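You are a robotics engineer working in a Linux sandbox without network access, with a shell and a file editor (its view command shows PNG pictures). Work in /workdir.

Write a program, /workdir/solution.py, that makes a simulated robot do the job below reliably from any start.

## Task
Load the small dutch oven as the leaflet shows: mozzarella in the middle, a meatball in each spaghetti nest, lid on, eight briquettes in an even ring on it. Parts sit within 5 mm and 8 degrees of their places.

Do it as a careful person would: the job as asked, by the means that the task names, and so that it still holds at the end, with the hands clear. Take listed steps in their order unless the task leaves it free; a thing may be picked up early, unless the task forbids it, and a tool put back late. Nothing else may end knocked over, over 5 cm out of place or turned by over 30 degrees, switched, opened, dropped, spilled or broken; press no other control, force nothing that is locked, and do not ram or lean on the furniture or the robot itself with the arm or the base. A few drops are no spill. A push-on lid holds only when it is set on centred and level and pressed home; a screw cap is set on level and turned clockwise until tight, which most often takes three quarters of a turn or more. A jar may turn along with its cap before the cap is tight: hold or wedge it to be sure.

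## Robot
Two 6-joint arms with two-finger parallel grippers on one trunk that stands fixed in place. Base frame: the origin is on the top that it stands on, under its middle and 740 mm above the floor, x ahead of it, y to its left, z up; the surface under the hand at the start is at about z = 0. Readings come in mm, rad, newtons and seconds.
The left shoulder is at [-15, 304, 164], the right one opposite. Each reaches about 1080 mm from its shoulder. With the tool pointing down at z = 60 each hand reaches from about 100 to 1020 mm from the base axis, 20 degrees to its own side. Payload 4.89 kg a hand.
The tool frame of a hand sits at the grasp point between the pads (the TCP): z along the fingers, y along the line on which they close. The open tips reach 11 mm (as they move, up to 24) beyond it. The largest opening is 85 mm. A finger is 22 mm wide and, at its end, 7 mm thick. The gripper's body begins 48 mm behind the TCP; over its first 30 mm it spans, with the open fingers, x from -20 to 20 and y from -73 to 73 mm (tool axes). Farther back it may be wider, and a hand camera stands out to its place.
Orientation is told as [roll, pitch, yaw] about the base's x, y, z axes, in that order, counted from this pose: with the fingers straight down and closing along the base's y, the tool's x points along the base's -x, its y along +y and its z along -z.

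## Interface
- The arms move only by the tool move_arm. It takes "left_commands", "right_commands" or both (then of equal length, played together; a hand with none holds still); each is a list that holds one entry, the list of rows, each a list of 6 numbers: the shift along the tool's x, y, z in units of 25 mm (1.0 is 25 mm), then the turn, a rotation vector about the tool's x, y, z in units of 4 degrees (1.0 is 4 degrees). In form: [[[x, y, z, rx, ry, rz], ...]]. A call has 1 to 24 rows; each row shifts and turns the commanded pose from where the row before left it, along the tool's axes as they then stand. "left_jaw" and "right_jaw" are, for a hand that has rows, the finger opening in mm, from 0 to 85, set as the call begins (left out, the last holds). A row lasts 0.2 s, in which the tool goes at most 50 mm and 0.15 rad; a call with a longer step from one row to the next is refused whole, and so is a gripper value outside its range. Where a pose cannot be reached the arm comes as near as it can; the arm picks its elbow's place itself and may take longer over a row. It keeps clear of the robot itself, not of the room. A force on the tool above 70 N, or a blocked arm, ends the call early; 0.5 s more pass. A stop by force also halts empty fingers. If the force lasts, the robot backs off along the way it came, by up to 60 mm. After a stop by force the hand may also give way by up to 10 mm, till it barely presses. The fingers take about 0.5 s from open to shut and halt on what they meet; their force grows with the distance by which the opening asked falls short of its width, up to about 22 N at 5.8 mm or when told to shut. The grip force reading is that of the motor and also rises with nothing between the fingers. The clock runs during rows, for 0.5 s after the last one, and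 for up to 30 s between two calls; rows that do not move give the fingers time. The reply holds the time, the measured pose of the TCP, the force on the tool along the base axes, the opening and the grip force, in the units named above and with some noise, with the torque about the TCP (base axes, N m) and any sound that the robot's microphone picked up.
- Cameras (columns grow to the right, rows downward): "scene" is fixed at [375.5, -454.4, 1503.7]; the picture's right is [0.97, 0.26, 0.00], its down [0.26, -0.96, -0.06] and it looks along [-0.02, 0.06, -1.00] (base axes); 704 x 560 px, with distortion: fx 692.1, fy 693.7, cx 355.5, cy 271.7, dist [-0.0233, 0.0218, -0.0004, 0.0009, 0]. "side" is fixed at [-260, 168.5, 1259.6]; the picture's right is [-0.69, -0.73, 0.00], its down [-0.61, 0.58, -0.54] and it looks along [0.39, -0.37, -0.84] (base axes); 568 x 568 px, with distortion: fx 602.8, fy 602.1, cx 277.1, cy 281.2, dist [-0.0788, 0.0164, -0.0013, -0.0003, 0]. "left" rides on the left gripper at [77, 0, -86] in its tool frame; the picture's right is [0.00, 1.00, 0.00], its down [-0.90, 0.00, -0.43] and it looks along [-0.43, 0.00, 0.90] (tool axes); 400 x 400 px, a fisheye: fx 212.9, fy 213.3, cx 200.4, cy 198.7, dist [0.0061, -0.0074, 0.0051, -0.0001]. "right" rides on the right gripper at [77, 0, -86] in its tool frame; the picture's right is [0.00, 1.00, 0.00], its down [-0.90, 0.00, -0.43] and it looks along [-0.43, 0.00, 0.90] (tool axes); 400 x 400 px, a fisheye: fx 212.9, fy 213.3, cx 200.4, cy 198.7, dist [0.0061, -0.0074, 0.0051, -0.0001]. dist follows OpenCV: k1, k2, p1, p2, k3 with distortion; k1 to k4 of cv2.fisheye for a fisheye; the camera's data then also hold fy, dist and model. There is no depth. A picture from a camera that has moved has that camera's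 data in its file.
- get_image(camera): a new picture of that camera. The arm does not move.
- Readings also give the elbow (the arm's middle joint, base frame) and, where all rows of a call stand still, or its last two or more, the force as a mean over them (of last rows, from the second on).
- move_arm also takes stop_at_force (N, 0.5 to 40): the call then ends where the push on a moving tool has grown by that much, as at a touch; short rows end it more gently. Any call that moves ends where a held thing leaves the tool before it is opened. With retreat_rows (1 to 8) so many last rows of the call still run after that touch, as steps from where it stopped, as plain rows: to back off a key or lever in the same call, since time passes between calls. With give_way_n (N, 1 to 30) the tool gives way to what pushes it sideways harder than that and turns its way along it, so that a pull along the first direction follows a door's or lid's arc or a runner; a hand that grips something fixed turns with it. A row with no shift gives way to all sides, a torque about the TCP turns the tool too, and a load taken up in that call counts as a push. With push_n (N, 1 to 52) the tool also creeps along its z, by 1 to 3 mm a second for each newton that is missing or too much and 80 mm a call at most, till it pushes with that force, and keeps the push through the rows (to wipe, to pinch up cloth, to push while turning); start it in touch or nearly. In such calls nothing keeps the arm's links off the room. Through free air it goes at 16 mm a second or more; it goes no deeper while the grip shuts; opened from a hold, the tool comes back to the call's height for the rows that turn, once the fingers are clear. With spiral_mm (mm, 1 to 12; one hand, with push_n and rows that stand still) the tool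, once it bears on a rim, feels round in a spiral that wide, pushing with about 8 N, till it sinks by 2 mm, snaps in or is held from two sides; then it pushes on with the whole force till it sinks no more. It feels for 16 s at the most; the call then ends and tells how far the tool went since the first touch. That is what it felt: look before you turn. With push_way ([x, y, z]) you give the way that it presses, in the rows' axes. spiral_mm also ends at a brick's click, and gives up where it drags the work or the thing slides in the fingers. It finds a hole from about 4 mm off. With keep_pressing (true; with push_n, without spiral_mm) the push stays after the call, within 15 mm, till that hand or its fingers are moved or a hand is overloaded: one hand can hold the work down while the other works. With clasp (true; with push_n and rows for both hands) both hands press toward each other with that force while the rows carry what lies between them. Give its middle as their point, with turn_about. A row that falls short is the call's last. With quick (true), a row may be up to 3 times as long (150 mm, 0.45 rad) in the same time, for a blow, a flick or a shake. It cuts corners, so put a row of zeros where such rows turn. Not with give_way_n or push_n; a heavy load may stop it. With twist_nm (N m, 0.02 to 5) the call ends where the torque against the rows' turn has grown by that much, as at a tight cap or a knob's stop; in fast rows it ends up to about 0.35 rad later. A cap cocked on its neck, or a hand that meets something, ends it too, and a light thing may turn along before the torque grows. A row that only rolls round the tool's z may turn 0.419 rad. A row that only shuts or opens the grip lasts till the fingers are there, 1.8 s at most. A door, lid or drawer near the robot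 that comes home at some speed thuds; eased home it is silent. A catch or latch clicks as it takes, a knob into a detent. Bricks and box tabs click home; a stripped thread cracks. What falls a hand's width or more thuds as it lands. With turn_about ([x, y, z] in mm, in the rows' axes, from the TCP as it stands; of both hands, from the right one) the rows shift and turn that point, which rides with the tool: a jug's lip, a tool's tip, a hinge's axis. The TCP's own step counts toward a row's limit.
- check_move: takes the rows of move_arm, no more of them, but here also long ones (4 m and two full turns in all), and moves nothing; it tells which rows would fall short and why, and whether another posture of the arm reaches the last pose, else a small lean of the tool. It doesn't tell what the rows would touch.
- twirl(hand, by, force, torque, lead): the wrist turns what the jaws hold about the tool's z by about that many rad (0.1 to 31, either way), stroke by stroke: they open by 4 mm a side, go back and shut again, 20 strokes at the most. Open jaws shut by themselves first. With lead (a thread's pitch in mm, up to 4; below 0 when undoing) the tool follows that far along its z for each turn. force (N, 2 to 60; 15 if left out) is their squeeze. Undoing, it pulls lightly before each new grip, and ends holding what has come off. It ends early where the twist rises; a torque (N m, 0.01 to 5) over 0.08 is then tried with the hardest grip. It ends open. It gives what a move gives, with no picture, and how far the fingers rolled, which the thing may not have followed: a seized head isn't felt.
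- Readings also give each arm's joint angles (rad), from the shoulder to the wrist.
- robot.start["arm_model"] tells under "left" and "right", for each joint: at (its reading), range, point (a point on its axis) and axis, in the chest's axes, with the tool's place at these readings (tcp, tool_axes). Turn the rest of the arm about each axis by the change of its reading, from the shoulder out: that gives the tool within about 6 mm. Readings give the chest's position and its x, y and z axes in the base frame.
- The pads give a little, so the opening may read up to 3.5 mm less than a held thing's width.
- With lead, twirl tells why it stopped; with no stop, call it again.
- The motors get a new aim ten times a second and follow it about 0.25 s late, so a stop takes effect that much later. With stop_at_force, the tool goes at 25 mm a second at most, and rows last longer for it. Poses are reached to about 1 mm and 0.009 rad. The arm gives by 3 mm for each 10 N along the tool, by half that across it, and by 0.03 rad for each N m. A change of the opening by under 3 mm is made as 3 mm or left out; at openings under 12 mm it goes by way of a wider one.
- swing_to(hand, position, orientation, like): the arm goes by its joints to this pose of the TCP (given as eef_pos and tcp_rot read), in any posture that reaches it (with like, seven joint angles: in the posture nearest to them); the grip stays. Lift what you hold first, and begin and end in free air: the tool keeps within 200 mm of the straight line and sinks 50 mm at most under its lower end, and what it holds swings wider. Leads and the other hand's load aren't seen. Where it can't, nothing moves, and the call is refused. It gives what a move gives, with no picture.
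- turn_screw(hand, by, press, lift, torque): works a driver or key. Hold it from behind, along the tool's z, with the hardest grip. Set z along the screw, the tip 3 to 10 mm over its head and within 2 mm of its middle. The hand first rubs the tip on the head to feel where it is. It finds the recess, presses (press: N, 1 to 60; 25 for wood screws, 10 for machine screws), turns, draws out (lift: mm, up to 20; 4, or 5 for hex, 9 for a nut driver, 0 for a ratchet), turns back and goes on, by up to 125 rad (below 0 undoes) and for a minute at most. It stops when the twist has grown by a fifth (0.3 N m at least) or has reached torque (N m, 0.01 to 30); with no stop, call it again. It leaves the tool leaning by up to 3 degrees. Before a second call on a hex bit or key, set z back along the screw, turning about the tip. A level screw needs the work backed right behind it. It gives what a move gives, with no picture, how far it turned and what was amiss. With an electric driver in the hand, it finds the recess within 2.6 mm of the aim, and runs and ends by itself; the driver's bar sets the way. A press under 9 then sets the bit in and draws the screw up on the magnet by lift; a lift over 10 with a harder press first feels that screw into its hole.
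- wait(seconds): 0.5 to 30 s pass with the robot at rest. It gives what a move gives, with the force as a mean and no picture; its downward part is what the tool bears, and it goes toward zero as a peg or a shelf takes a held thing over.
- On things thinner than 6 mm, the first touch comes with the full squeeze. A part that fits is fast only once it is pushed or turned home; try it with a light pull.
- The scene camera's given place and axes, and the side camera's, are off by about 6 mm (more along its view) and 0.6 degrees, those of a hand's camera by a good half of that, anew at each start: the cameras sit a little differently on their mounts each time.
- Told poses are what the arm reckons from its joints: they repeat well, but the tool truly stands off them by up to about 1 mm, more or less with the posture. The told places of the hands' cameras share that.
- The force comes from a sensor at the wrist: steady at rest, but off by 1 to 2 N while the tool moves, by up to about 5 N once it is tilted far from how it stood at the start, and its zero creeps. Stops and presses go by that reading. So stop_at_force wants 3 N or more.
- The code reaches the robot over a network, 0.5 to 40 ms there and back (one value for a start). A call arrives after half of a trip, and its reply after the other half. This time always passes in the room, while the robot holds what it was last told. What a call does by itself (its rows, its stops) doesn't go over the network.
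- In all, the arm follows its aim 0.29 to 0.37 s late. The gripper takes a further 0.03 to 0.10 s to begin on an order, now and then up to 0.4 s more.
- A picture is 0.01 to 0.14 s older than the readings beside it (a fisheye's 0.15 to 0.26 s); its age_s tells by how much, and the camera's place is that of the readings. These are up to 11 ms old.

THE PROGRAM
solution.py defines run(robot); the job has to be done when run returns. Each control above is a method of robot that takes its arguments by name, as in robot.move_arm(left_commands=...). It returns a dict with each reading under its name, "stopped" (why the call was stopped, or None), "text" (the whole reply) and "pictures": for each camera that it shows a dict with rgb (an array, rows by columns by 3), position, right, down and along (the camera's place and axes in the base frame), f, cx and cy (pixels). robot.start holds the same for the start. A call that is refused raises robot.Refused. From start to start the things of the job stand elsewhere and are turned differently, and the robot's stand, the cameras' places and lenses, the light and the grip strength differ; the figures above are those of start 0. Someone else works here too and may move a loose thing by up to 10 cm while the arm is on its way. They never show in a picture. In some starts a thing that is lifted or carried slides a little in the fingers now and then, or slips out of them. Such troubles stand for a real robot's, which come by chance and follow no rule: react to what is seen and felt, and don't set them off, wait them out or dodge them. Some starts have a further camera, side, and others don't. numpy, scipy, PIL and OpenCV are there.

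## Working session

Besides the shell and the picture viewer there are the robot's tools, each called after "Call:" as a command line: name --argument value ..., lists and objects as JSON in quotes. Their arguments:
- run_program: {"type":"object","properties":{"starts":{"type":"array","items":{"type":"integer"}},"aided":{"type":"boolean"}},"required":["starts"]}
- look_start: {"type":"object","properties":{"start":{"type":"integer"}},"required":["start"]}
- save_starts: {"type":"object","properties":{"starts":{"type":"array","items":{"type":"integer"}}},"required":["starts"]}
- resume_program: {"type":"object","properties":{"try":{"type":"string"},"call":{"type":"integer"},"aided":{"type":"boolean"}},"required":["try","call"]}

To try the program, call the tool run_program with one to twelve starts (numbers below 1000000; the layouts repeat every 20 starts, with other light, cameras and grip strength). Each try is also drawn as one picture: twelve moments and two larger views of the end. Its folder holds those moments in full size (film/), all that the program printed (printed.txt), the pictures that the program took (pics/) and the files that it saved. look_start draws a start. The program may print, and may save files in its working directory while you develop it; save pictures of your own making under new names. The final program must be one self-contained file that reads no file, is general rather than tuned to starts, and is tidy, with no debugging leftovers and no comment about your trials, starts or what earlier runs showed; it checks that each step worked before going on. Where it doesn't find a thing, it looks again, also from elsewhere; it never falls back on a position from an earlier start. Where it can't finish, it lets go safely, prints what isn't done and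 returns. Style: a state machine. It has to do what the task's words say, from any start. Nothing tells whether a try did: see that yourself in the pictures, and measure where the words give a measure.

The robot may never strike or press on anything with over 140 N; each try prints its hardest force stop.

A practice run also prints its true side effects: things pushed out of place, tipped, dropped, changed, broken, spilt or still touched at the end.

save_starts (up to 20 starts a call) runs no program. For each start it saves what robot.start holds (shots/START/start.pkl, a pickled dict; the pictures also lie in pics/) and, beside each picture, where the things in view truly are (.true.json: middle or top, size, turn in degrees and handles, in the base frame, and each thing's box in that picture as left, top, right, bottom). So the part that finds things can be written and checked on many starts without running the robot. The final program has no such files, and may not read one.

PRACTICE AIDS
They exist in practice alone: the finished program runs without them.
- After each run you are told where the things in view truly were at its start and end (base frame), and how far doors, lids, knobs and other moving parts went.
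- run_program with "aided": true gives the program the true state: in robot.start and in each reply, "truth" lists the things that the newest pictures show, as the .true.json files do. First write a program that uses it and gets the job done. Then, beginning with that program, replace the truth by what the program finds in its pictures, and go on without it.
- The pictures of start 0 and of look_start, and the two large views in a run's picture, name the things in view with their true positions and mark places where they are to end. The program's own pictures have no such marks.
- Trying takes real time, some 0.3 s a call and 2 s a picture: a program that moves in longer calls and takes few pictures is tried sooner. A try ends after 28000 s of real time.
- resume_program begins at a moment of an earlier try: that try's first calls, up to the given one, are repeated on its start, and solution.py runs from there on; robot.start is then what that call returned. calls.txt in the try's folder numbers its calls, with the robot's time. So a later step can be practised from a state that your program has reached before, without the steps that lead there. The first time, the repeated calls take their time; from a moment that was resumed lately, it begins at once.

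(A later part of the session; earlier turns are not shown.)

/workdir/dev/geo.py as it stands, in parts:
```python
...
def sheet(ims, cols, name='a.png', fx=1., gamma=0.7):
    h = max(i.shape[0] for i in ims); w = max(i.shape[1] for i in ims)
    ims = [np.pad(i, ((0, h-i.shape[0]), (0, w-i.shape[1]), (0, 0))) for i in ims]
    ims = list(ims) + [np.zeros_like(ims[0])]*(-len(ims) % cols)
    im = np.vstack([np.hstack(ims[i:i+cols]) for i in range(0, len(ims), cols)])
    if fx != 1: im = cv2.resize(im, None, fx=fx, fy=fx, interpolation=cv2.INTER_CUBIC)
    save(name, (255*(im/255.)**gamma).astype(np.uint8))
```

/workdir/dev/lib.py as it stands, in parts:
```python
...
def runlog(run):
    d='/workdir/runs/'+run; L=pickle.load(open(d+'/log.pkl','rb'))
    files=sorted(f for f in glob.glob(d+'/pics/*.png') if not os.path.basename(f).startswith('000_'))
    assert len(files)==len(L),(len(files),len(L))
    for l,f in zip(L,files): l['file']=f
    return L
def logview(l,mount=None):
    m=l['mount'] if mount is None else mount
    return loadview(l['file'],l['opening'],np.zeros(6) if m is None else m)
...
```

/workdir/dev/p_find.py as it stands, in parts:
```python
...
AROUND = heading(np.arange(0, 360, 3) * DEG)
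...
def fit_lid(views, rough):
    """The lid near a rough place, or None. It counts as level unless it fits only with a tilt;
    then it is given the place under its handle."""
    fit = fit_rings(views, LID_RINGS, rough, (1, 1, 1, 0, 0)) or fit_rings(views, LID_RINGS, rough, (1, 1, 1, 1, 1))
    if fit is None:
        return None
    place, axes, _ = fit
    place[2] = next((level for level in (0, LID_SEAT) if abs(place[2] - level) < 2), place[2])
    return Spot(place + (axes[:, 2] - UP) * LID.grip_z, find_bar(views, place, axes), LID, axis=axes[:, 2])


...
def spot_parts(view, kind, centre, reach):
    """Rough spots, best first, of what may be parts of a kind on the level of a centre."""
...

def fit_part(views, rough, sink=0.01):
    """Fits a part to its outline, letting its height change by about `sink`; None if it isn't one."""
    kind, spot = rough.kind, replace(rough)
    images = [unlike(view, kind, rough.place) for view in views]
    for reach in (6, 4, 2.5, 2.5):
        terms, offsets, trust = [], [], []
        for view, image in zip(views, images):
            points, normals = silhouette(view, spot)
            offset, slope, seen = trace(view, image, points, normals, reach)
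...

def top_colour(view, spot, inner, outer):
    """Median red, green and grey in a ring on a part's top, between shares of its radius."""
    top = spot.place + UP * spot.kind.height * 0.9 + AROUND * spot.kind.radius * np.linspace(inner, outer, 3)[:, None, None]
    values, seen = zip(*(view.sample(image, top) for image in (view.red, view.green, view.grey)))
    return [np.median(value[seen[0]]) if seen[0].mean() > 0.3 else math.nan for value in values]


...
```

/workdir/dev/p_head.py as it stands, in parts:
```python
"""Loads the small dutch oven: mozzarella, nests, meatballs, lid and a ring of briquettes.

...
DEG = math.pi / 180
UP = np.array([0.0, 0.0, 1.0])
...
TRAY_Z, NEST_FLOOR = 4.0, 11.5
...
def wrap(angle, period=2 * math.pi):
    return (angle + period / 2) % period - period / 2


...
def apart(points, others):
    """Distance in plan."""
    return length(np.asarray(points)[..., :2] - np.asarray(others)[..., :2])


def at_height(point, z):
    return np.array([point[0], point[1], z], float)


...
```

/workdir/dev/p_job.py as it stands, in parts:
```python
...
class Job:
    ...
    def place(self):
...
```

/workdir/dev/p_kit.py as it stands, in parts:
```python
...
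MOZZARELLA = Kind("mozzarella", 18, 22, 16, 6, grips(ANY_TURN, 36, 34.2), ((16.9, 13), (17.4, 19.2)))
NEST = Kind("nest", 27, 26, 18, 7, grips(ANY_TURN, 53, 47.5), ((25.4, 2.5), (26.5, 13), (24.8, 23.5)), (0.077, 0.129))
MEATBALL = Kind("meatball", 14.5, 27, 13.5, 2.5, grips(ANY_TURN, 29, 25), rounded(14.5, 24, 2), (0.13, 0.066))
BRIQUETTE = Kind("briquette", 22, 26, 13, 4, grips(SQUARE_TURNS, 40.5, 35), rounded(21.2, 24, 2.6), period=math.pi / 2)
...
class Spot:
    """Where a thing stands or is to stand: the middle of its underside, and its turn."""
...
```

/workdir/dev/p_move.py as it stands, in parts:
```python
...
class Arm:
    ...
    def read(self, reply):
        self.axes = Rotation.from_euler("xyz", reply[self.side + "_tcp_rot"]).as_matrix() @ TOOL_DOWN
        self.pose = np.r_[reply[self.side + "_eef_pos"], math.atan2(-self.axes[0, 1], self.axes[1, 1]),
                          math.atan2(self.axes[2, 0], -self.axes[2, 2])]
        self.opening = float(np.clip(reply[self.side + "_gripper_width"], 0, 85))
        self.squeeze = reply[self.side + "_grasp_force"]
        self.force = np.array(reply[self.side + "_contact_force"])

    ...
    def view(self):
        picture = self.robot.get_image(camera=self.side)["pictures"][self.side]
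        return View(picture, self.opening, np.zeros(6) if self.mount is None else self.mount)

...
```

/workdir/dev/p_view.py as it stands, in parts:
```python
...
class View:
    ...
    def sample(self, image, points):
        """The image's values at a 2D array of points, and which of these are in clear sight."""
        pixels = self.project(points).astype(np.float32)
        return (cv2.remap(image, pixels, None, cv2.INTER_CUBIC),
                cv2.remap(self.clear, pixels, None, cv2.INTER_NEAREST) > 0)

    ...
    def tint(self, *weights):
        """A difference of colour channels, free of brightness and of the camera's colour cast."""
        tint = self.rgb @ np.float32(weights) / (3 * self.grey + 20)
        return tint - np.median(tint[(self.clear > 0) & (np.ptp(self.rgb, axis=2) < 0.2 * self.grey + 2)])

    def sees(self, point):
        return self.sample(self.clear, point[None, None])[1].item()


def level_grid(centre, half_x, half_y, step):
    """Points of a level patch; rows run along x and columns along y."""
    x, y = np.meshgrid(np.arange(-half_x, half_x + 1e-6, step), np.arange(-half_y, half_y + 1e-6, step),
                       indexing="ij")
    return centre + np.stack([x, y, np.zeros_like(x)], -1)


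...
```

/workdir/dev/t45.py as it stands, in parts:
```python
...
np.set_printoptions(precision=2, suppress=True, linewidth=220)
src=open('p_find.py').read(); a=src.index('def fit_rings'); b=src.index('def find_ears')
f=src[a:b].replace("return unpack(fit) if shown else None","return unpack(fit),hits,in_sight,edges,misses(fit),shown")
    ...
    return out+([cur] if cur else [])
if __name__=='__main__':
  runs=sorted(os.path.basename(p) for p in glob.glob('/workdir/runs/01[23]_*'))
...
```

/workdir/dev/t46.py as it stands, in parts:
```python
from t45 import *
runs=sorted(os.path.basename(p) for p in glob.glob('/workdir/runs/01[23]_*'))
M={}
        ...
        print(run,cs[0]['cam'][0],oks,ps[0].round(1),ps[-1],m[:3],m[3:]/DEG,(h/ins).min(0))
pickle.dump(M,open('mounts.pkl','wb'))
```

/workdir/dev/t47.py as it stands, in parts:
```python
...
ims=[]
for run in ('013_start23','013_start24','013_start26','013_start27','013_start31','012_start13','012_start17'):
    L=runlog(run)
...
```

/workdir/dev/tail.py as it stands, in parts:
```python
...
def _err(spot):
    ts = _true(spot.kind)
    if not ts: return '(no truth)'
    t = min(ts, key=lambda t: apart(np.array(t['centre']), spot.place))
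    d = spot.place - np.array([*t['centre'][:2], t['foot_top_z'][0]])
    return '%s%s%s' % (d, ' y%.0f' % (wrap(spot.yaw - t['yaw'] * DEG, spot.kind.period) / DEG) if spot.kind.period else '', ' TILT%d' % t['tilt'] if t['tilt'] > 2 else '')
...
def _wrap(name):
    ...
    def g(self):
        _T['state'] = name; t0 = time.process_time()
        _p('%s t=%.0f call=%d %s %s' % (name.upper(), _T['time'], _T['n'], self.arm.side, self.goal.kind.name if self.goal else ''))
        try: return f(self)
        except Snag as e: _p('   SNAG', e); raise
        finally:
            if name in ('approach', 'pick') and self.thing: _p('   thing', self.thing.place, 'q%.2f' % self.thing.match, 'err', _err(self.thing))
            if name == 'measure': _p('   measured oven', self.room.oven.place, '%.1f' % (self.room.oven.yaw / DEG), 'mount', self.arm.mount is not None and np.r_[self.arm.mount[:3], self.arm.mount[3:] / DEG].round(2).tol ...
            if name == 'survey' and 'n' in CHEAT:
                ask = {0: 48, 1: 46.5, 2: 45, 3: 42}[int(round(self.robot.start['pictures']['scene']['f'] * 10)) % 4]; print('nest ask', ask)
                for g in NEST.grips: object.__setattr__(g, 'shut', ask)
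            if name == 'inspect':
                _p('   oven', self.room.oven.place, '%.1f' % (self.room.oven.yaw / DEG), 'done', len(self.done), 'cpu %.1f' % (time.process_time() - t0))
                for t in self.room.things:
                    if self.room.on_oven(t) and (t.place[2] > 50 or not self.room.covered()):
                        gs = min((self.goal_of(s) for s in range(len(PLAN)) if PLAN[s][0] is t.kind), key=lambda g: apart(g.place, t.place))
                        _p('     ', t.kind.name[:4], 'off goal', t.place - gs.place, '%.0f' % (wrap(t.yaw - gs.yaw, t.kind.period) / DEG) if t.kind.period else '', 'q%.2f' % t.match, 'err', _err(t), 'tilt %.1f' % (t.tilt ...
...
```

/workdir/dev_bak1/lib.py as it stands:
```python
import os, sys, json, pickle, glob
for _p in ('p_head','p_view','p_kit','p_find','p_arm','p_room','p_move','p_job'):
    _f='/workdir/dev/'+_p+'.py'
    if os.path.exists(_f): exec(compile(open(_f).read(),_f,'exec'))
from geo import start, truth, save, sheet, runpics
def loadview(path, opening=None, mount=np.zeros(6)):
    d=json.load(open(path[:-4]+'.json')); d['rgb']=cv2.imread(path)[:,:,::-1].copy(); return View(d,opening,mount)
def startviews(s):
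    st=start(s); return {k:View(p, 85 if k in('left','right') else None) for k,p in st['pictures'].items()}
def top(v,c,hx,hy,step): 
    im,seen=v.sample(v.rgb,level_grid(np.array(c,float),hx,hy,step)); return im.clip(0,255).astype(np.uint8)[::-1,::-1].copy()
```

View /workdir/pics/a.png

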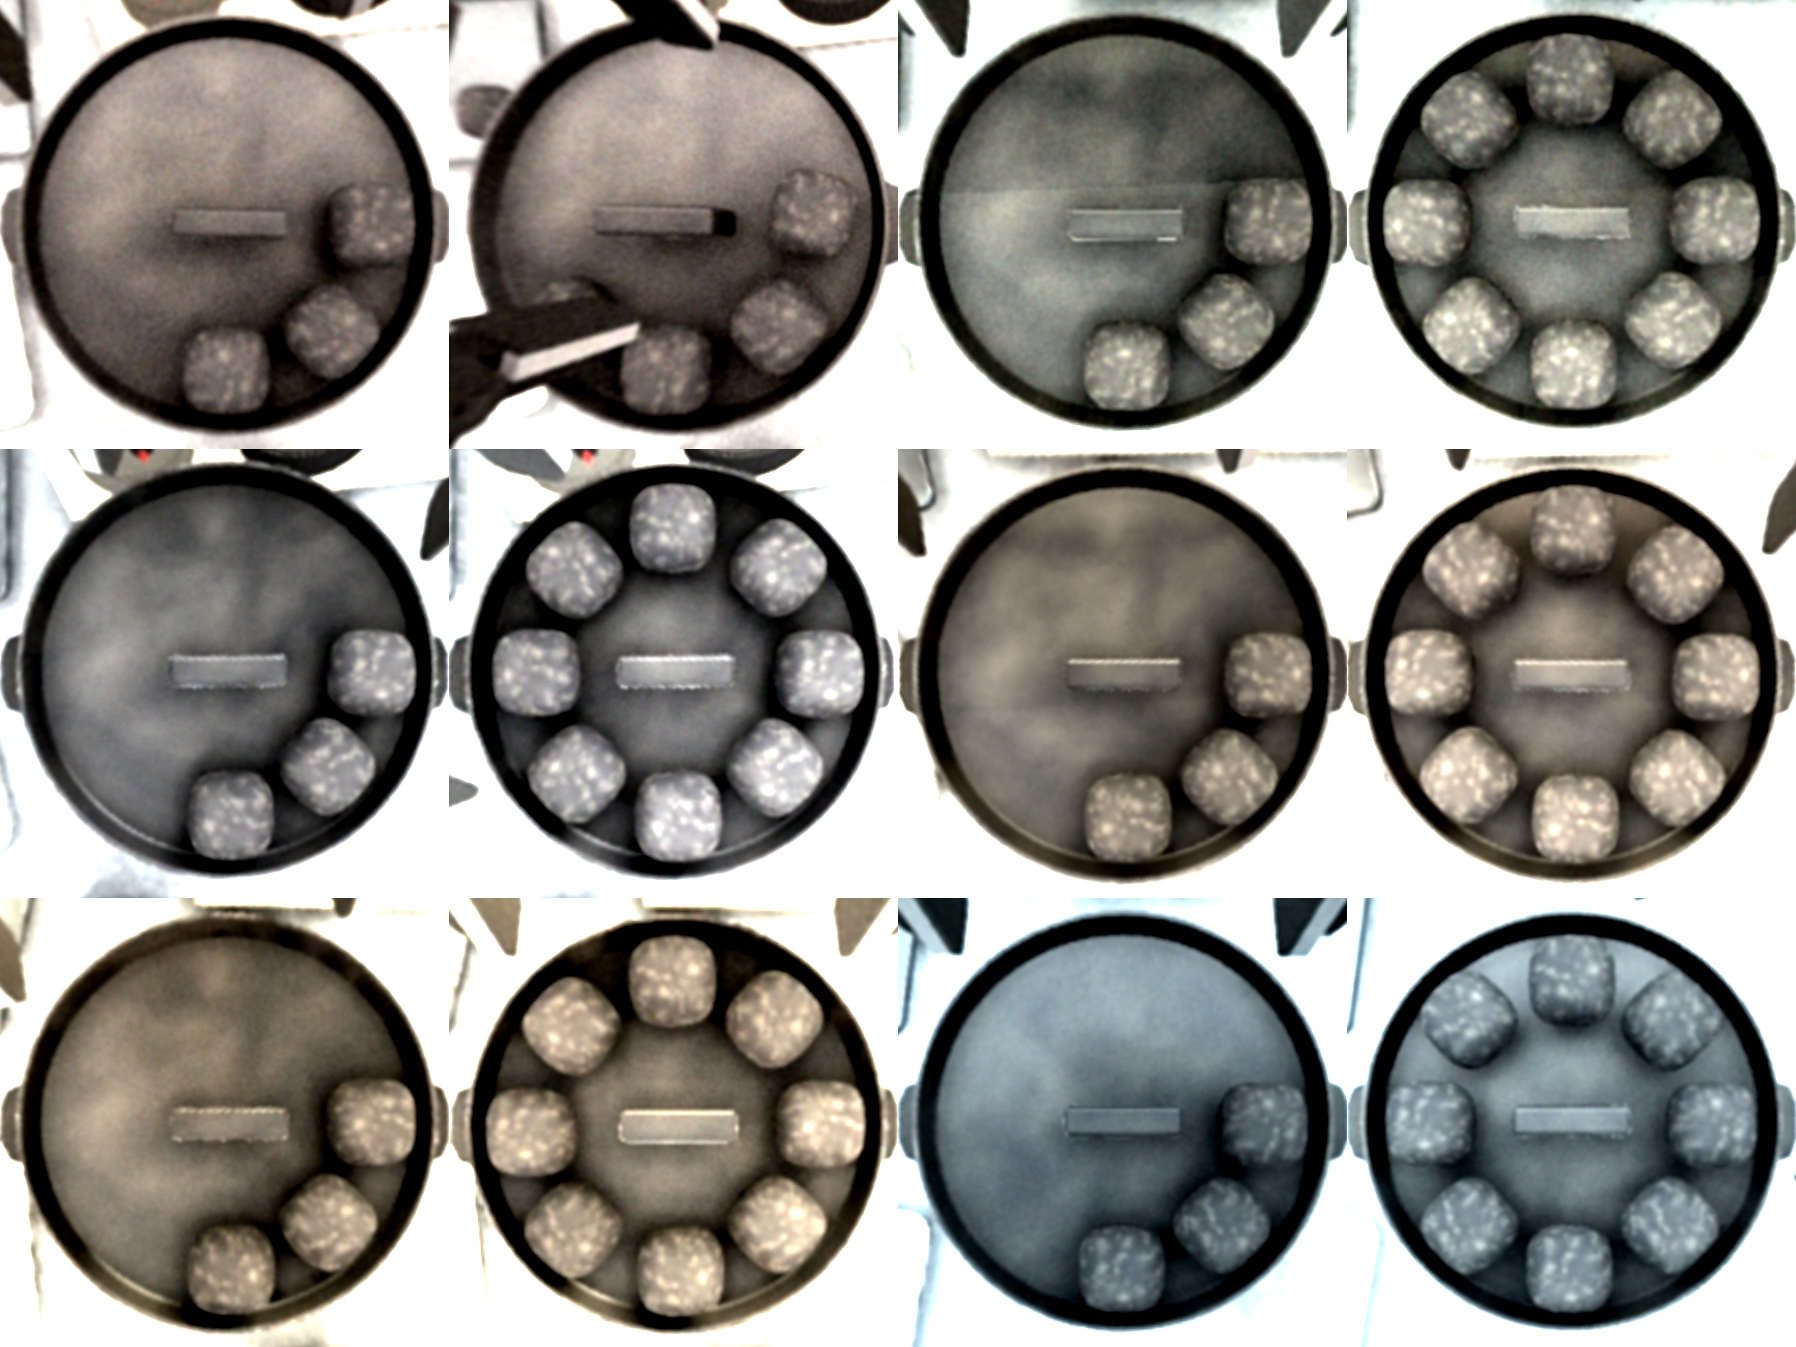

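```bash
cd /workdir/dev; cat > t48.py <<'EOF'
from lib import *
np.set_printoptions(precision=2, suppress=True, linewidth=220)
MO=pickle.load(open('mounts.pkl','rb'))
RUNS=('013_start23','013_start24','013_start26','013_start27','013_start31','012_start13','012_start17')
def lv(run,l): return logview(l,MO.get((run,l['cam']),l['mount']))
def tspot(t): return Spot(np.array([*t['centre'][:2],t['foot_top_z'][0]],float),t['yaw']*DEG,BRIQUETTE)
def patch(v,s,half=26,step=0.4,z=23):
    g=level_grid(np.zeros(3),half,half,step); g=Rotation.from_rotvec(UP*s.yaw).apply(g.reshape(-1,3)).reshape(g.shape)+s.place+UP*z
    return v.sample(v.shade,g)[0]
if __name__=='__main__':
  ims=[]
  for run in RUNS:
    L=runlog(run); row=[]
    for l in L:
        if l['state']=='pick' and l['thing'][0]=='briquette' and l['thing'][1][2]<50:
            t=min((t for t in l['truth'] if 'briq' in t['name']),key=lambda t:apart(np.array(t['centre']),l['thing'][1]))
            p=patch(lv(run,l),tspot(t)); p=p-np.median(p[40:90,40:90]); im=np.repeat((128+p*300).clip(0,255).astype(np.uint8)[...,None],3,2)
            cv2.putText(im,'%d %d'%(t['yaw'],t['tilt']),(2,12),0,0.4,(255,255,0)); row.append(im)
    row=row[:10]+[np.zeros((131,131,3),np.uint8)]*(10-len(row))
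    l=[l for l in L if l['state']=='inspect'][-1]; v=lv(run,l)
    for t in [t for t in l['truth'] if 'briq' in t['name'] and t['centre'][2]>100][:3]:
        p=patch(v,tspot(t)); p=p-np.median(p[40:90,40:90]); row.append(np.repeat((128+p*300).clip(0,255).astype(np.uint8)[...,None],3,2))
    ims+=row+[np.zeros((131,131,3),np.uint8)]*(13-len(row))
  sheet(ims,13,gamma=1)
EOF
python t48.py
```

```text
(no output)
```

View /workdir/pics/a.png

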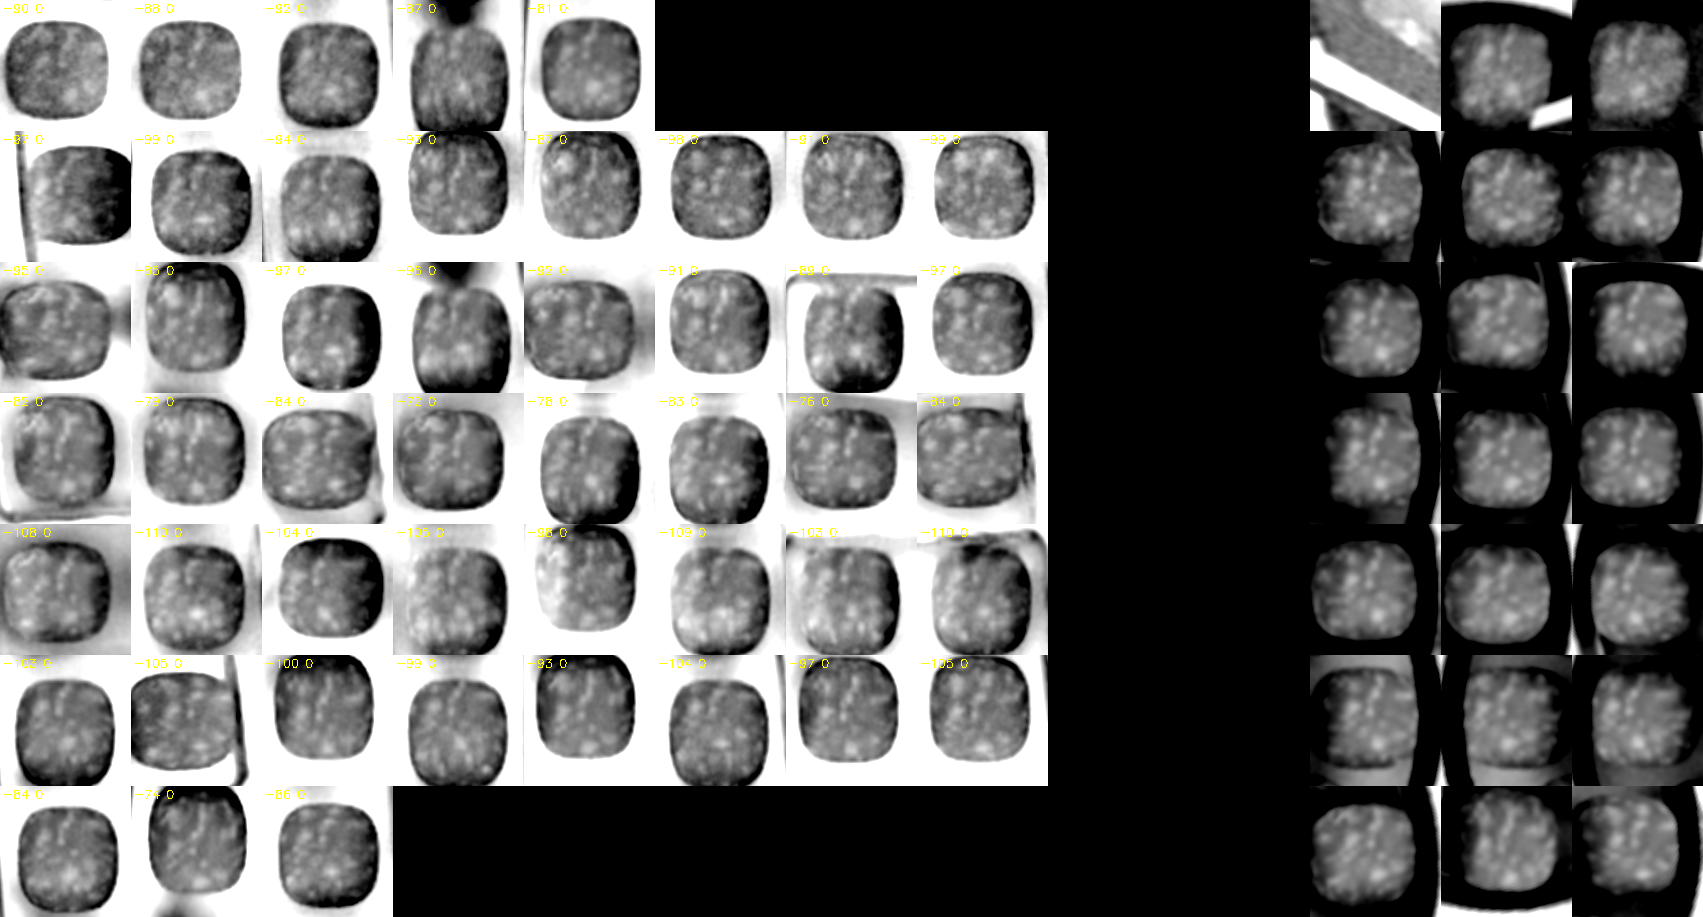

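```bash
cd /workdir/dev; cat > t49.py <<'EOF'
from t48 import *
import time
A,B,HALF,ZT=[float(x) for x in sys.argv[1:5]] if len(sys.argv)>4 else (0.6,3.0,14,23)
def speckles(view, centre, half, step, yaw=0.0):
    grid=level_grid(np.zeros(3),half+8,half+8,step)@Rotation.from_rotvec(-UP*yaw).as_matrix()+centre+UP*ZT
    shade,seen=view.sample(view.shade,grid)
    fine=cv2.GaussianBlur(shade,(0,0),A/step)-cv2.GaussianBlur(shade,(0,0),B/step)
    m=round(8/step)
    return (np.tanh(fine/0.08)*seen)[m:-m,m:-m],grid[m:-m,m:-m]-UP*ZT
class Mottling:
    def __init__(s): s.sum=0; s.n=0
    def learn(s,view,spot):
        p=speckles(view,spot.place,HALF,0.5,spot.yaw)[0]
        s.sum=s.sum+max((np.rot90(p,k) for k in range(4)),key=lambda q:np.sum(q*s.sum)); s.n+=1
    def scores(s,view,centre,reach,yaws,step):
        t=cv2.resize(s.sum,None,fx=.5/step,fy=.5/step,interpolation=cv2.INTER_AREA) if step!=.5 else s.sum
        out=[]
        for yaw in yaws:
            im,g=speckles(view,centre,reach+HALF,step,yaw)
            sc=cv2.matchTemplate(im,t,cv2.TM_CCOEFF_NORMED); o=(len(t)-1)//2
            out.append((sc,g[o:o+len(sc),o:o+len(sc)]))
        return out
    def refine(s,view,spot):
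        yaws=spot.yaw+np.arange(-8,9)*DEG
        out=s.scores(view,spot.place,3,yaws,.5); sc=np.array([o[0] for o in out]); g=np.array([o[1] for o in out])
        w=np.maximum(sc-sc.max()+0.03,0); w/=w.sum()
        return Spot(np.tensordot(w,g,3),w.sum((1,2))@yaws,BRIQUETTE,match=sc.max())
    def find(s,view,centre,reach):
        yaws=np.arange(0,360,8)*DEG; c=[]
        for yaw,(sc,g) in zip(yaws,s.scores(view,centre,reach,yaws,1.0)):
            top=(sc==ndimage.maximum_filter(sc,9))&(sc>0.35)&(apart(g,centre)<reach)
            c+=[(a,yaw,p) for a,p in zip(sc[top],g[top])]
        c.sort(key=lambda e:-e[0]); kept=[]
        for a,yaw,p in c:
            if all(apart(p,k.place)>30 for k in kept): kept.append(Spot(p,yaw,BRIQUETTE))
        return [s.refine(view,k) for k in kept]
def tray(run,i,l,v,cache={}):
    f='/workdir/dev/cache/%s_%d.pkl'%(run,i)
    if not os.path.exists(f):
        found=[]
        for r in spot_parts(v,BRIQUETTE,at_height(l['pose'],TRAY_Z),130):
            sp=fit_part([v],r)
            if sp and all(apart(sp.place,o[0])>30 for o in found): found.append((sp.place,sp.yaw))
        os.makedirs('cache',exist_ok=True); pickle.dump(found,open(f,'wb'))
    return [Spot(p,y,BRIQUETTE) for p,y in pickle.load(open(f,'rb'))]
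if __name__=='__main__':
  for run in RUNS:
    L=runlog(run); M=Mottling(); E=[]; G=[]; miss=0; t0=time.time(); n=0
    for i,l in enumerate(L):
        T=[t for t in l['truth'] or [] if 'briq' in t['name']]
        if not any('lid' in t['name'] and t['centre'][2]==124 for t in l['truth'] or []) and not M.n: continue
        v=lv(run,l)
        if l['state']=='approach' and apart(l['pose'],l['oven'][0])>130:
            for sp in tray(run,i,l,v):
                if apart(v.place,sp.place)<0.5*(v.place[2]-sp.place[2]) and v.sees(sp.place): M.learn(v,sp)
        elif M.n and l['state'] in('inspect','approach','pick') and apart(l['pose'],l['oven'][0])<130:
            F=M.find(v,at_height(l['oven'][0],110.2),85); n+=1
            on=[tspot(t) for t in T if 120<t['centre'][2]<126]
            for t in on:
                vis=v.sample(v.clear,(t.place+UP*23+AROUND[::10]*17)[None])[1].mean()
                f=[f for f in F if apart(f.place,t.place)<6]
                if f: E.append([*(f[0].place-t.place)[:2],wrap(f[0].yaw-t.yaw,math.pi/2)/DEG,f[0].match,vis,apart(v.place,t.place)/(v.place[2]-133)])
                elif vis>.95: miss+=1
            G+=[f.match for f in F if all(apart(f.place,t.place)>6 for t in on)]
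    E=np.array(E); E=E[(E[:,4]>.95)&(E[:,5]<.7)]
    print(run,M.n,len(E),'miss',miss,'mean',E.mean(0)[:4],'sd',E.std(0)[:3],'max',abs(E).max(0)[:3],'qmin',np.sort(E[:,3])[:3],'ghost',np.sort(G)[::-1][:3],'%.1fs'%((time.time()-t0)/n))
EOF
python t49.py
```

```text
013_start23 14 172 miss 2 mean [-0.17 -0.74  0.65  0.69] sd [0.66 0.97 0.54] max [1.79 3.48 2.1 ] qmin [0.46 0.49 0.49] ghost [0.54 0.53 0.53] 0.7s
013_start24 19 68 miss 0 mean [ 0.71 -0.14  1.16  0.65] sd [0.6  0.73 0.48] max [2.31 2.01 2.33] qmin [0.49 0.54 0.58] ghost [0.49 0.46 0.46] 0.7s
013_start26 21 91 miss 0 mean [ 0.48 -1.34  0.58  0.62] sd [0.68 0.64 0.48] max [1.89 2.52 1.57] qmin [0.45 0.53 0.53] ghost [0.47 0.47 0.47] 0.7s
013_start27 18 36 miss 0 mean [-0.39 -0.38  0.72  0.66] sd [0.42 0.53 0.54] max [1.   1.23 1.41] qmin [0.58 0.58 0.6 ] ghost [0.46 0.46 0.45] 0.8s
013_start31 18 64 miss 0 mean [-1.33 -0.34  0.23  0.67] sd [0.74 0.84 0.47] max [3.03 2.48 1.36] qmin [0.49 0.53 0.54] ghost [0.5  0.48 0.48] 0.8s
012_start13 20 36 miss 0 mean [-1.61 -0.07  0.42  0.69] sd [0.75 0.63 0.49] max [2.76 1.19 1.35] qmin [0.62 0.65 0.67] ghost [0.48 0.48 0.48] 0.8s
012_start17 39 72 miss 0 mean [0.57 0.61 0.89 0.7 ] sd [0.94 0.95 0.54] max [2.47 2.54 2.21] qmin [0.54 0.54 0.55] ghost [0.5  0.5  0.48] 0.7s
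```

```bash
cd /workdir/dev; cat > t50.py <<'EOF'
import t49
from t49 import *
# cache of views
D=[]
for run in RUNS:
    L=runlog(run); learn=[]; test=[]
    for i,l in enumerate(L):
        T=[t for t in l['truth'] or [] if 'briq' in t['name']]
        if not any('lid' in t['name'] and t['centre'][2]==124 for t in l['truth'] or []) and not learn: continue
        if l['state']=='approach' and apart(l['pose'],l['oven'][0])>130:
            v=lv(run,l)
            learn.append((v,[sp for sp in tray(run,i,l,v) if apart(v.place,sp.place)<0.5*(v.place[2]-sp.place[2]) and v.sees(sp.place)]))
        elif learn and l['state'] in('inspect','approach','pick') and apart(l['pose'],l['oven'][0])<130 and i%3==0:
            test.append((lv(run,l),at_height(l['oven'][0],110.2),[tspot(t) for t in T if 120<t['centre'][2]<126],len(learn)))
    D.append((learn,test[:8]))
def ev(A,B,HALF,CL,FL,nl=None):
    def sp(view,centre,half,step,yaw):
        grid=level_grid(np.zeros(3),half+8,half+8,step)@Rotation.from_rotvec(-UP*yaw).as_matrix()+centre+UP*23
        shade,seen=view.sample(view.shade,grid)
        fine=cv2.GaussianBlur(shade,(0,0),A/step)-cv2.GaussianBlur(shade,(0,0),B/step); m=round(8/step)
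        return (np.tanh(fine/CL)*seen)[m:-m,m:-m],grid[m:-m,m:-m]-UP*23
    Q=[];G=[]
    for learn,test in D:
        for v,c,on,n in test:
            S=0;k=0
            for lvw,sps in learn[:nl or n]:
                for s in sps:
                    p=sp(lvw,s.place,HALF,1.0,s.yaw)[0]; S=S+max((np.rot90(p,j) for j in range(4)),key=lambda q:np.sum(q*S)); k+=1
            t=(S/k).astype(np.float32); t-=t.mean(); im,g=sp(v,c,85+HALF,1.0,0); g=g[HALF:-HALF,HALF:-HALF]
            e=cv2.matchTemplate(im*im,np.ones_like(t),cv2.TM_CCORR); best=-1
            for yaw in np.arange(0,360,5):
                tt=cv2.warpAffine(t,cv2.getRotationMatrix2D((HALF,HALF),float(yaw),1),t.shape,flags=cv2.INTER_CUBIC); tt*=DISC(HALF); tt-=tt[DISC(HALF)].mean()*DISC(HALF)
                if yaw==0: e=cv2.matchTemplate(im*im,DISC(HALF).astype(np.float32),cv2.TM_CCORR)
                best=np.maximum(best,cv2.matchTemplate(im,tt,cv2.TM_CCORR)/np.sqrt((tt**2).sum()*(e+FL*(tt**2).sum())))
            far=apart(g,c)<85
            for s in on:
                far&=apart(g,s.place)>30
                if v.sample(v.clear,(s.place+UP*23+AROUND[::10]*17)[None])[1].mean()>.95 and apart(v.place,s.place)<.7*(v.place[2]-133): Q.append(best[apart(g,s.place)<4].max())
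            G.append(best[far].max())
    print((A,B,HALF,CL,FL,nl),'true',np.percentile(Q,[0,2,10,50]),'ghost',np.percentile(G,[50,90,100]),flush=True)
def DISC(h): return np.hypot(*np.meshgrid(*[np.arange(-h,h+1)]*2))<=h
for a in [(0.6,3,16,.08,0),(0.6,3,16,.08,1),(0.6,2,16,.08,1),(0.6,1.5,16,.04,1),(0.8,1.6,16,.04,1),(0.5,2,16,.04,1),(0.6,2,18,.04,1),(0.6,2,15,.04,1),(0.6,2,16,.04,1,1),(0.6,2,17,.02,0.5)]: ev(*a)
EOF
python t50.py
```

```text
(0.6, 3, 16, 0.08, 0, None) true [0.44 0.54 0.56 0.64] ghost [nan nan nan]
(0.6, 3, 16, 0.08, 1, None) true [0.36 0.42 0.44 0.49] ghost [0.33 0.36 0.38]
(0.6, 2, 16, 0.08, 1, None) true [0.45 0.49 0.52 0.58] ghost [0.33 0.36 0.39]
(0.6, 1.5, 16, 0.04, 1, None) true [0.43 0.52 0.55 0.6 ] ghost [0.32 0.34 0.37]
(0.8, 1.6, 16, 0.04, 1, None) true [0.45 0.51 0.54 0.6 ] ghost [0.33 0.36 0.38]
(0.5, 2, 16, 0.04, 1, None) true [0.45 0.53 0.55 0.59] ghost [0.32 0.34 0.36]
(0.6, 2, 18, 0.04, 1, None) true [0.4  0.41 0.43 0.48] ghost [0.28 0.31 0.33]
(0.6, 2, 15, 0.04, 1, None) true [0.48 0.56 0.58 0.62] ghost [0.34 0.36 0.39]
(0.6, 2, 16, 0.04, 1, 1) true [0.46 0.5  0.52 0.57] ghost [0.31 0.35 0.38]
(0.6, 2, 17, 0.02, 0.5, None) true [0.49 0.54 0.57 0.62] ghost [0.34 0.37 0.4 ]/workdir/dev/t50.py:34: RuntimeWarning: invalid value encountered in sqrt
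  best=np.maximum(best,cv2.matchTemplate(im,tt,cv2.TM_CCORR)/np.sqrt((tt**2).sum()*(e+FL*(tt**2).sum())))
/workdir/dev/t50.py:34: RuntimeWarning: divide by zero encountered in divide
  best=np.maximum(best,cv2.matchTemplate(im,tt,cv2.TM_CCORR)/np.sqrt((tt**2).sum()*(e+FL*(tt**2).sum())))
/workdir/dev/t50.py:34: RuntimeWarning: invalid value encountered in divide
  best=np.maximum(best,cv2.matchTemplate(im,tt,cv2.TM_CCORR)/np.sqrt((tt**2).sum()*(e+FL*(tt**2).sum())))
```

```bash
cd /workdir/dev; cat > t51.py <<'EOF'
from t48 import *
src=open('p_find.py').read(); a=src.index('def fit_part'); b=src.index('def top_colour')
exec(src[a:b].replace('def fit_part','def fp').replace("        return None\n    spot.axis","        spot.bad=True\n    spot.axis"))
K={'mozzarella':MOZZARELLA,'nest':NEST,'meatball':MEATBALL,'briquette':BRIQUETTE}
E={}; ims=[]
for run in sorted(os.path.basename(p) for p in glob.glob('/workdir/runs/01[23]_*')):
    L=runlog(run)
    for i,l in enumerate(L):
        if l['state']!='pick' or l['thing'][0]=='lid' or l['thing'][1][2]>20 or L[i-1]['state']!='approach': continue
        k=K[l['thing'][0]]; T=[t for t in l['truth'] if k.name in t['name']]
        if not T: continue
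        t=min(T,key=lambda t:apart(np.array(t['centre']),l['thing'][1])); P=np.array([*t['centre'][:2],t['foot_top_z'][0]],float)
        if t['tilt']>5: continue
        vs=[lv(run,L[i-1]),lv(run,l)]
        s1=fp(vs[:1],Spot(l['thing'][1],l['thing'][2],k)); s2=fp(vs,s1,3)
        if s2 is None: print('none',run,i); continue
        E.setdefault(k.name,[]).append([*(s1.place-P),s1.match,*(s2.place-P),s2.match])
        if k is MOZZARELLA or hasattr(s2,'bad') or apart(s2.place,P)>2.5:
            print(run,i,k.name,np.array(E[k.name][-1]),'BAD' if hasattr(s2,'bad') else '','lean %.0f'%(l['pose'][4]/DEG))
        if k is MOZZARELLA:
            for v in vs:
                im=top(v,P+UP*18,32,32,0.35).astype(np.float32); m=np.median(im); ims.append((150+(im-m)*2.5).clip(0,255).astype(np.uint8))
for k,e in E.items(): e=np.array(e); print(k,len(e),'mean',e.mean(0),'sd',e.std(0),'minq',e.min(0)[3::4])
sheet(ims,10,gamma=1)
EOF
python t51.py
```

```text
012_start0 6 mozzarella [-1.85  0.22 -0.    0.85 -1.51  0.1  -0.41  0.74]  lean 7
012_start1 7 mozzarella [-0.61 -0.21 -0.    0.71 -0.01  0.02  0.28  0.9 ]  lean -7
012_start1 15 mozzarella [ 2.04 -1.23 -0.    0.62  0.97 -0.05  1.03  0.78]  lean -7
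012_start1 18 mozzarella [ 0.33 -1.34 -0.    0.87  0.   -1.3   0.27  0.85]  lean -7
012_start1 21 mozzarella [-0.11  2.18 -0.    1.   -0.23  2.14 -2.33  0.91]  lean -7
012_start1 24 mozzarella [-2.79 -0.14 -0.    0.91 -1.88  0.51 -1.87  0.78]  lean -7
012_start13 11 mozzarella [ 1.36 -1.15 -0.    1.    1.61 -0.82 -2.31  0.74]  lean 21
012_start17 7 mozzarella [ 3.39 -0.46 -0.    0.89  3.41  0.41 -1.83  0.73]  lean 7
012_start5 11 mozzarella [-0.26 -0.58 -0.    0.83 -0.44 -0.61 -0.81  0.88]  lean 28
012_start9 6 mozzarella [-1.26 -0.61 -0.    0.9  -1.05 -0.45 -0.79  0.53] BAD lean 14
012_start9 15 mozzarella [-0.73 -0.09 -0.    0.8   0.1  -0.1  -1.31  0.57] BAD lean 7
013_start22 6 mozzarella [ 0.27  0.96 -0.    0.93  0.57  0.72 -2.43  0.77]  lean 7
013_start23 7 mozzarella [ 0.88 -0.37 -0.    0.83  1.14 -0.57 -1.29  0.62] BAD lean 7
013_start24 15 mozzarella [ 1.02  0.41 -0.    0.67  1.98 -0.24 -1.63  0.83]  lean 28
013_start26 6 mozzarella [-0.4  -1.92 -0.    0.83 -0.16 -0.5  -0.95  0.76]  lean 7
013_start27 8 mozzarella [-0.6   0.   -0.    0.87 -0.65 -0.08 -0.38  0.64]  lean 7
013_start31 6 mozzarella [-3.16 -1.6  -0.    0.82 -2.2  -1.26  0.32  0.62]  lean 7
013_start31 33 mozzarella [-2.22 -0.96 -0.    0.9  -2.74 -0.85 -1.46  0.72]  lean 14
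013_start31 37 mozzarella [-1.8  -0.89 -0.    0.9  -1.45 -0.79  0.43  0.82]  lean -7
013_start32 6 mozzarella [ 0.75 -1.17 -0.    0.9   0.13  0.14 -0.25  0.72]  lean 7
013_start36 16 mozzarella [-1.36 -1.72 -0.    0.74 -1.32 -1.58 -2.18  0.68]  lean 14
013_start36 20 mozzarella [-0.25 -1.25  0.    0.77 -0.65 -1.39  1.79  0.65]  lean -14
mozzarella 22 mean [-0.34 -0.54 -0.    0.84 -0.2  -0.3  -0.82  0.74] sd [1.54 0.93 0.   0.09 1.41 0.81 1.14 0.1 ] minq [0.62 0.53]
nest 48 mean [ 0.01  0.16 -0.    1.    0.08  0.12 -0.18  0.98] sd [0.65 0.61 0.   0.01 0.63 0.62 0.66 0.03] minq [0.97 0.89]
meatball 31 mean [ 0.26 -0.3   0.    1.    0.28 -0.28  0.94  0.98] sd [0.78 0.71 0.   0.   0.74 0.72 0.65 0.05] minq [1.   0.84]
briquette 48 mean [-0.11 -0.23  0.    1.   -0.11 -0.25  0.62  0.97] sd [0.77 0.69 0.   0.01 0.76 0.7  0.67 0.04] minq [0.93 0.84]
```

View /workdir/pics/a.png

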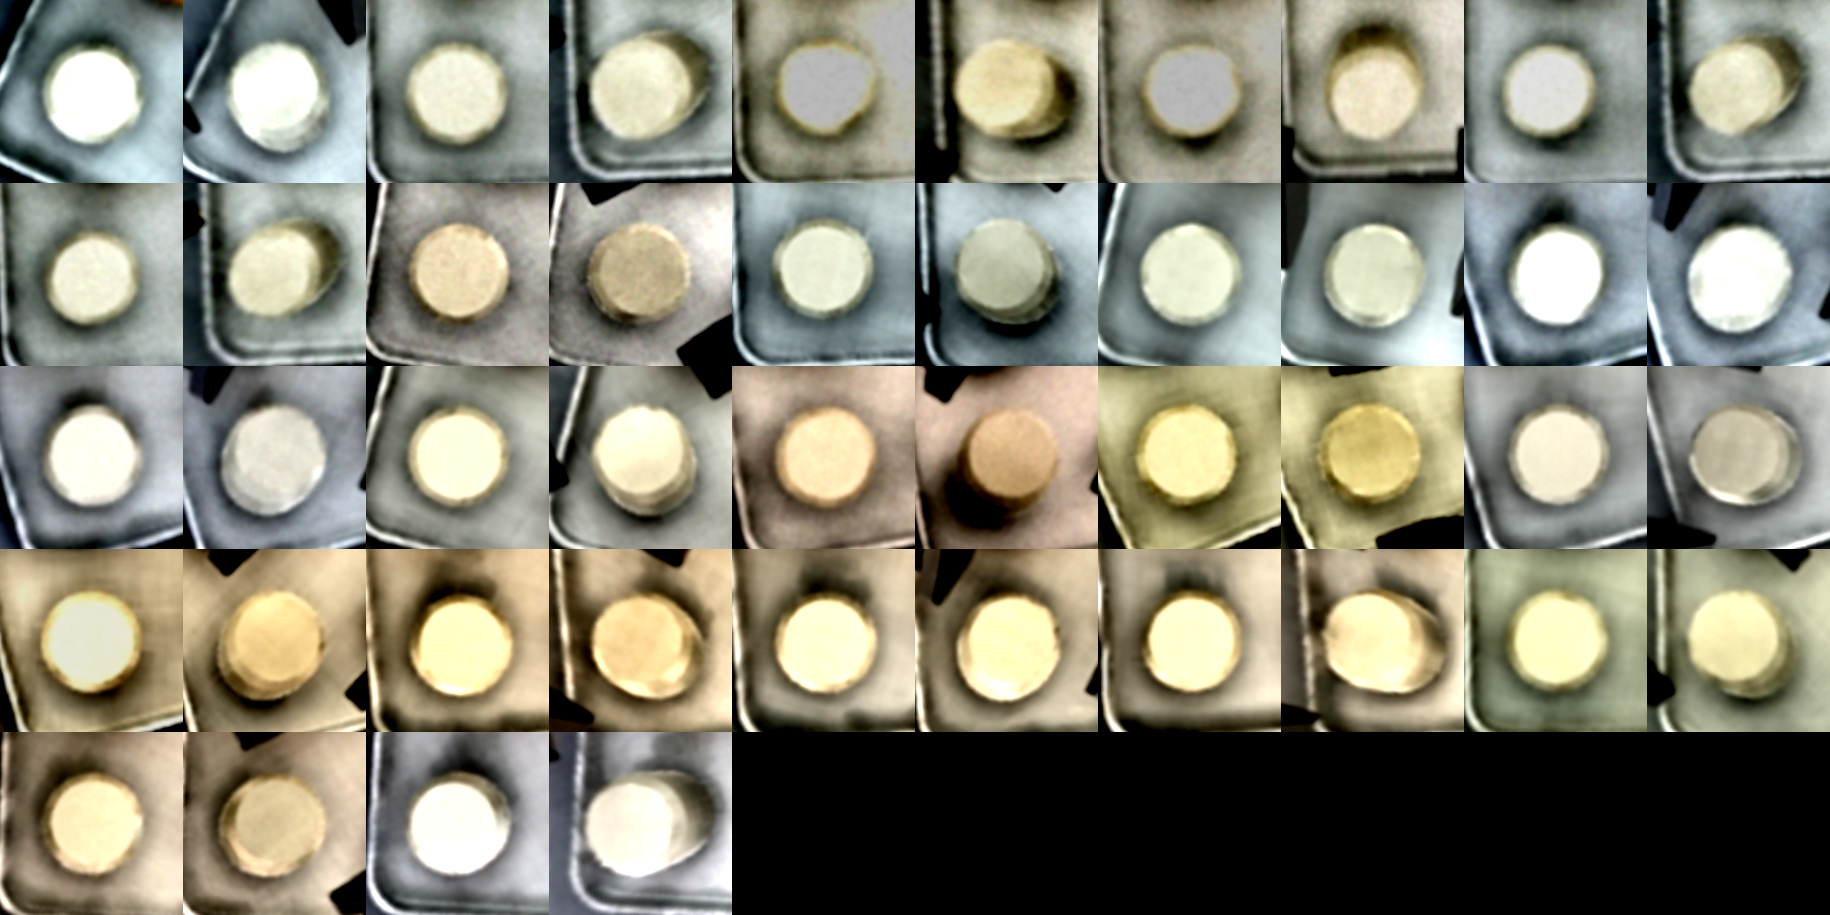

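```bash
cd /workdir/dev; cat > t52.py <<'EOF'
from t48 import *
D=[]
for run in sorted(os.path.basename(p) for p in glob.glob('/workdir/runs/01[23]_*')):
    L=runlog(run)
    for i,l in enumerate(L):
        if l['state']!='pick' or l['thing'][0]!='mozzarella' or L[i-1]['state']!='approach': continue
        T=[t for t in l['truth'] if 'mozz' in t['name']]
        if not T or T[0]['tilt']>5: continue
        t=T[0]; P=np.array([*t['centre'][:2],t['foot_top_z'][0]],float)
        D.append((run,i,[lv(run,L[i-1]),lv(run,l)],P))
if __name__=='__main__':
    ims=[]
    for run,i,vs,P in D:
        for v in vs:
            im=v.sample(v.tint(0.5,0.5,-1),level_grid(P+UP*18,32,32,0.35))[0][::-1,::-1]
            ims.append(np.repeat((100+im*4000).clip(0,255).astype(np.uint8)[...,None],3,2))
    sheet(ims,10,gamma=1); print(t)
EOF
python t52.py
```

```text
{'name': 'mozzarella piece', 'centre': [159.0, 192.0, 15.0], 'size': [36.0, 36.0, 22.0], 'yaw': 87.0, 'tilt': 0, 'foot_top_z': [4.0, 26.0]}
```

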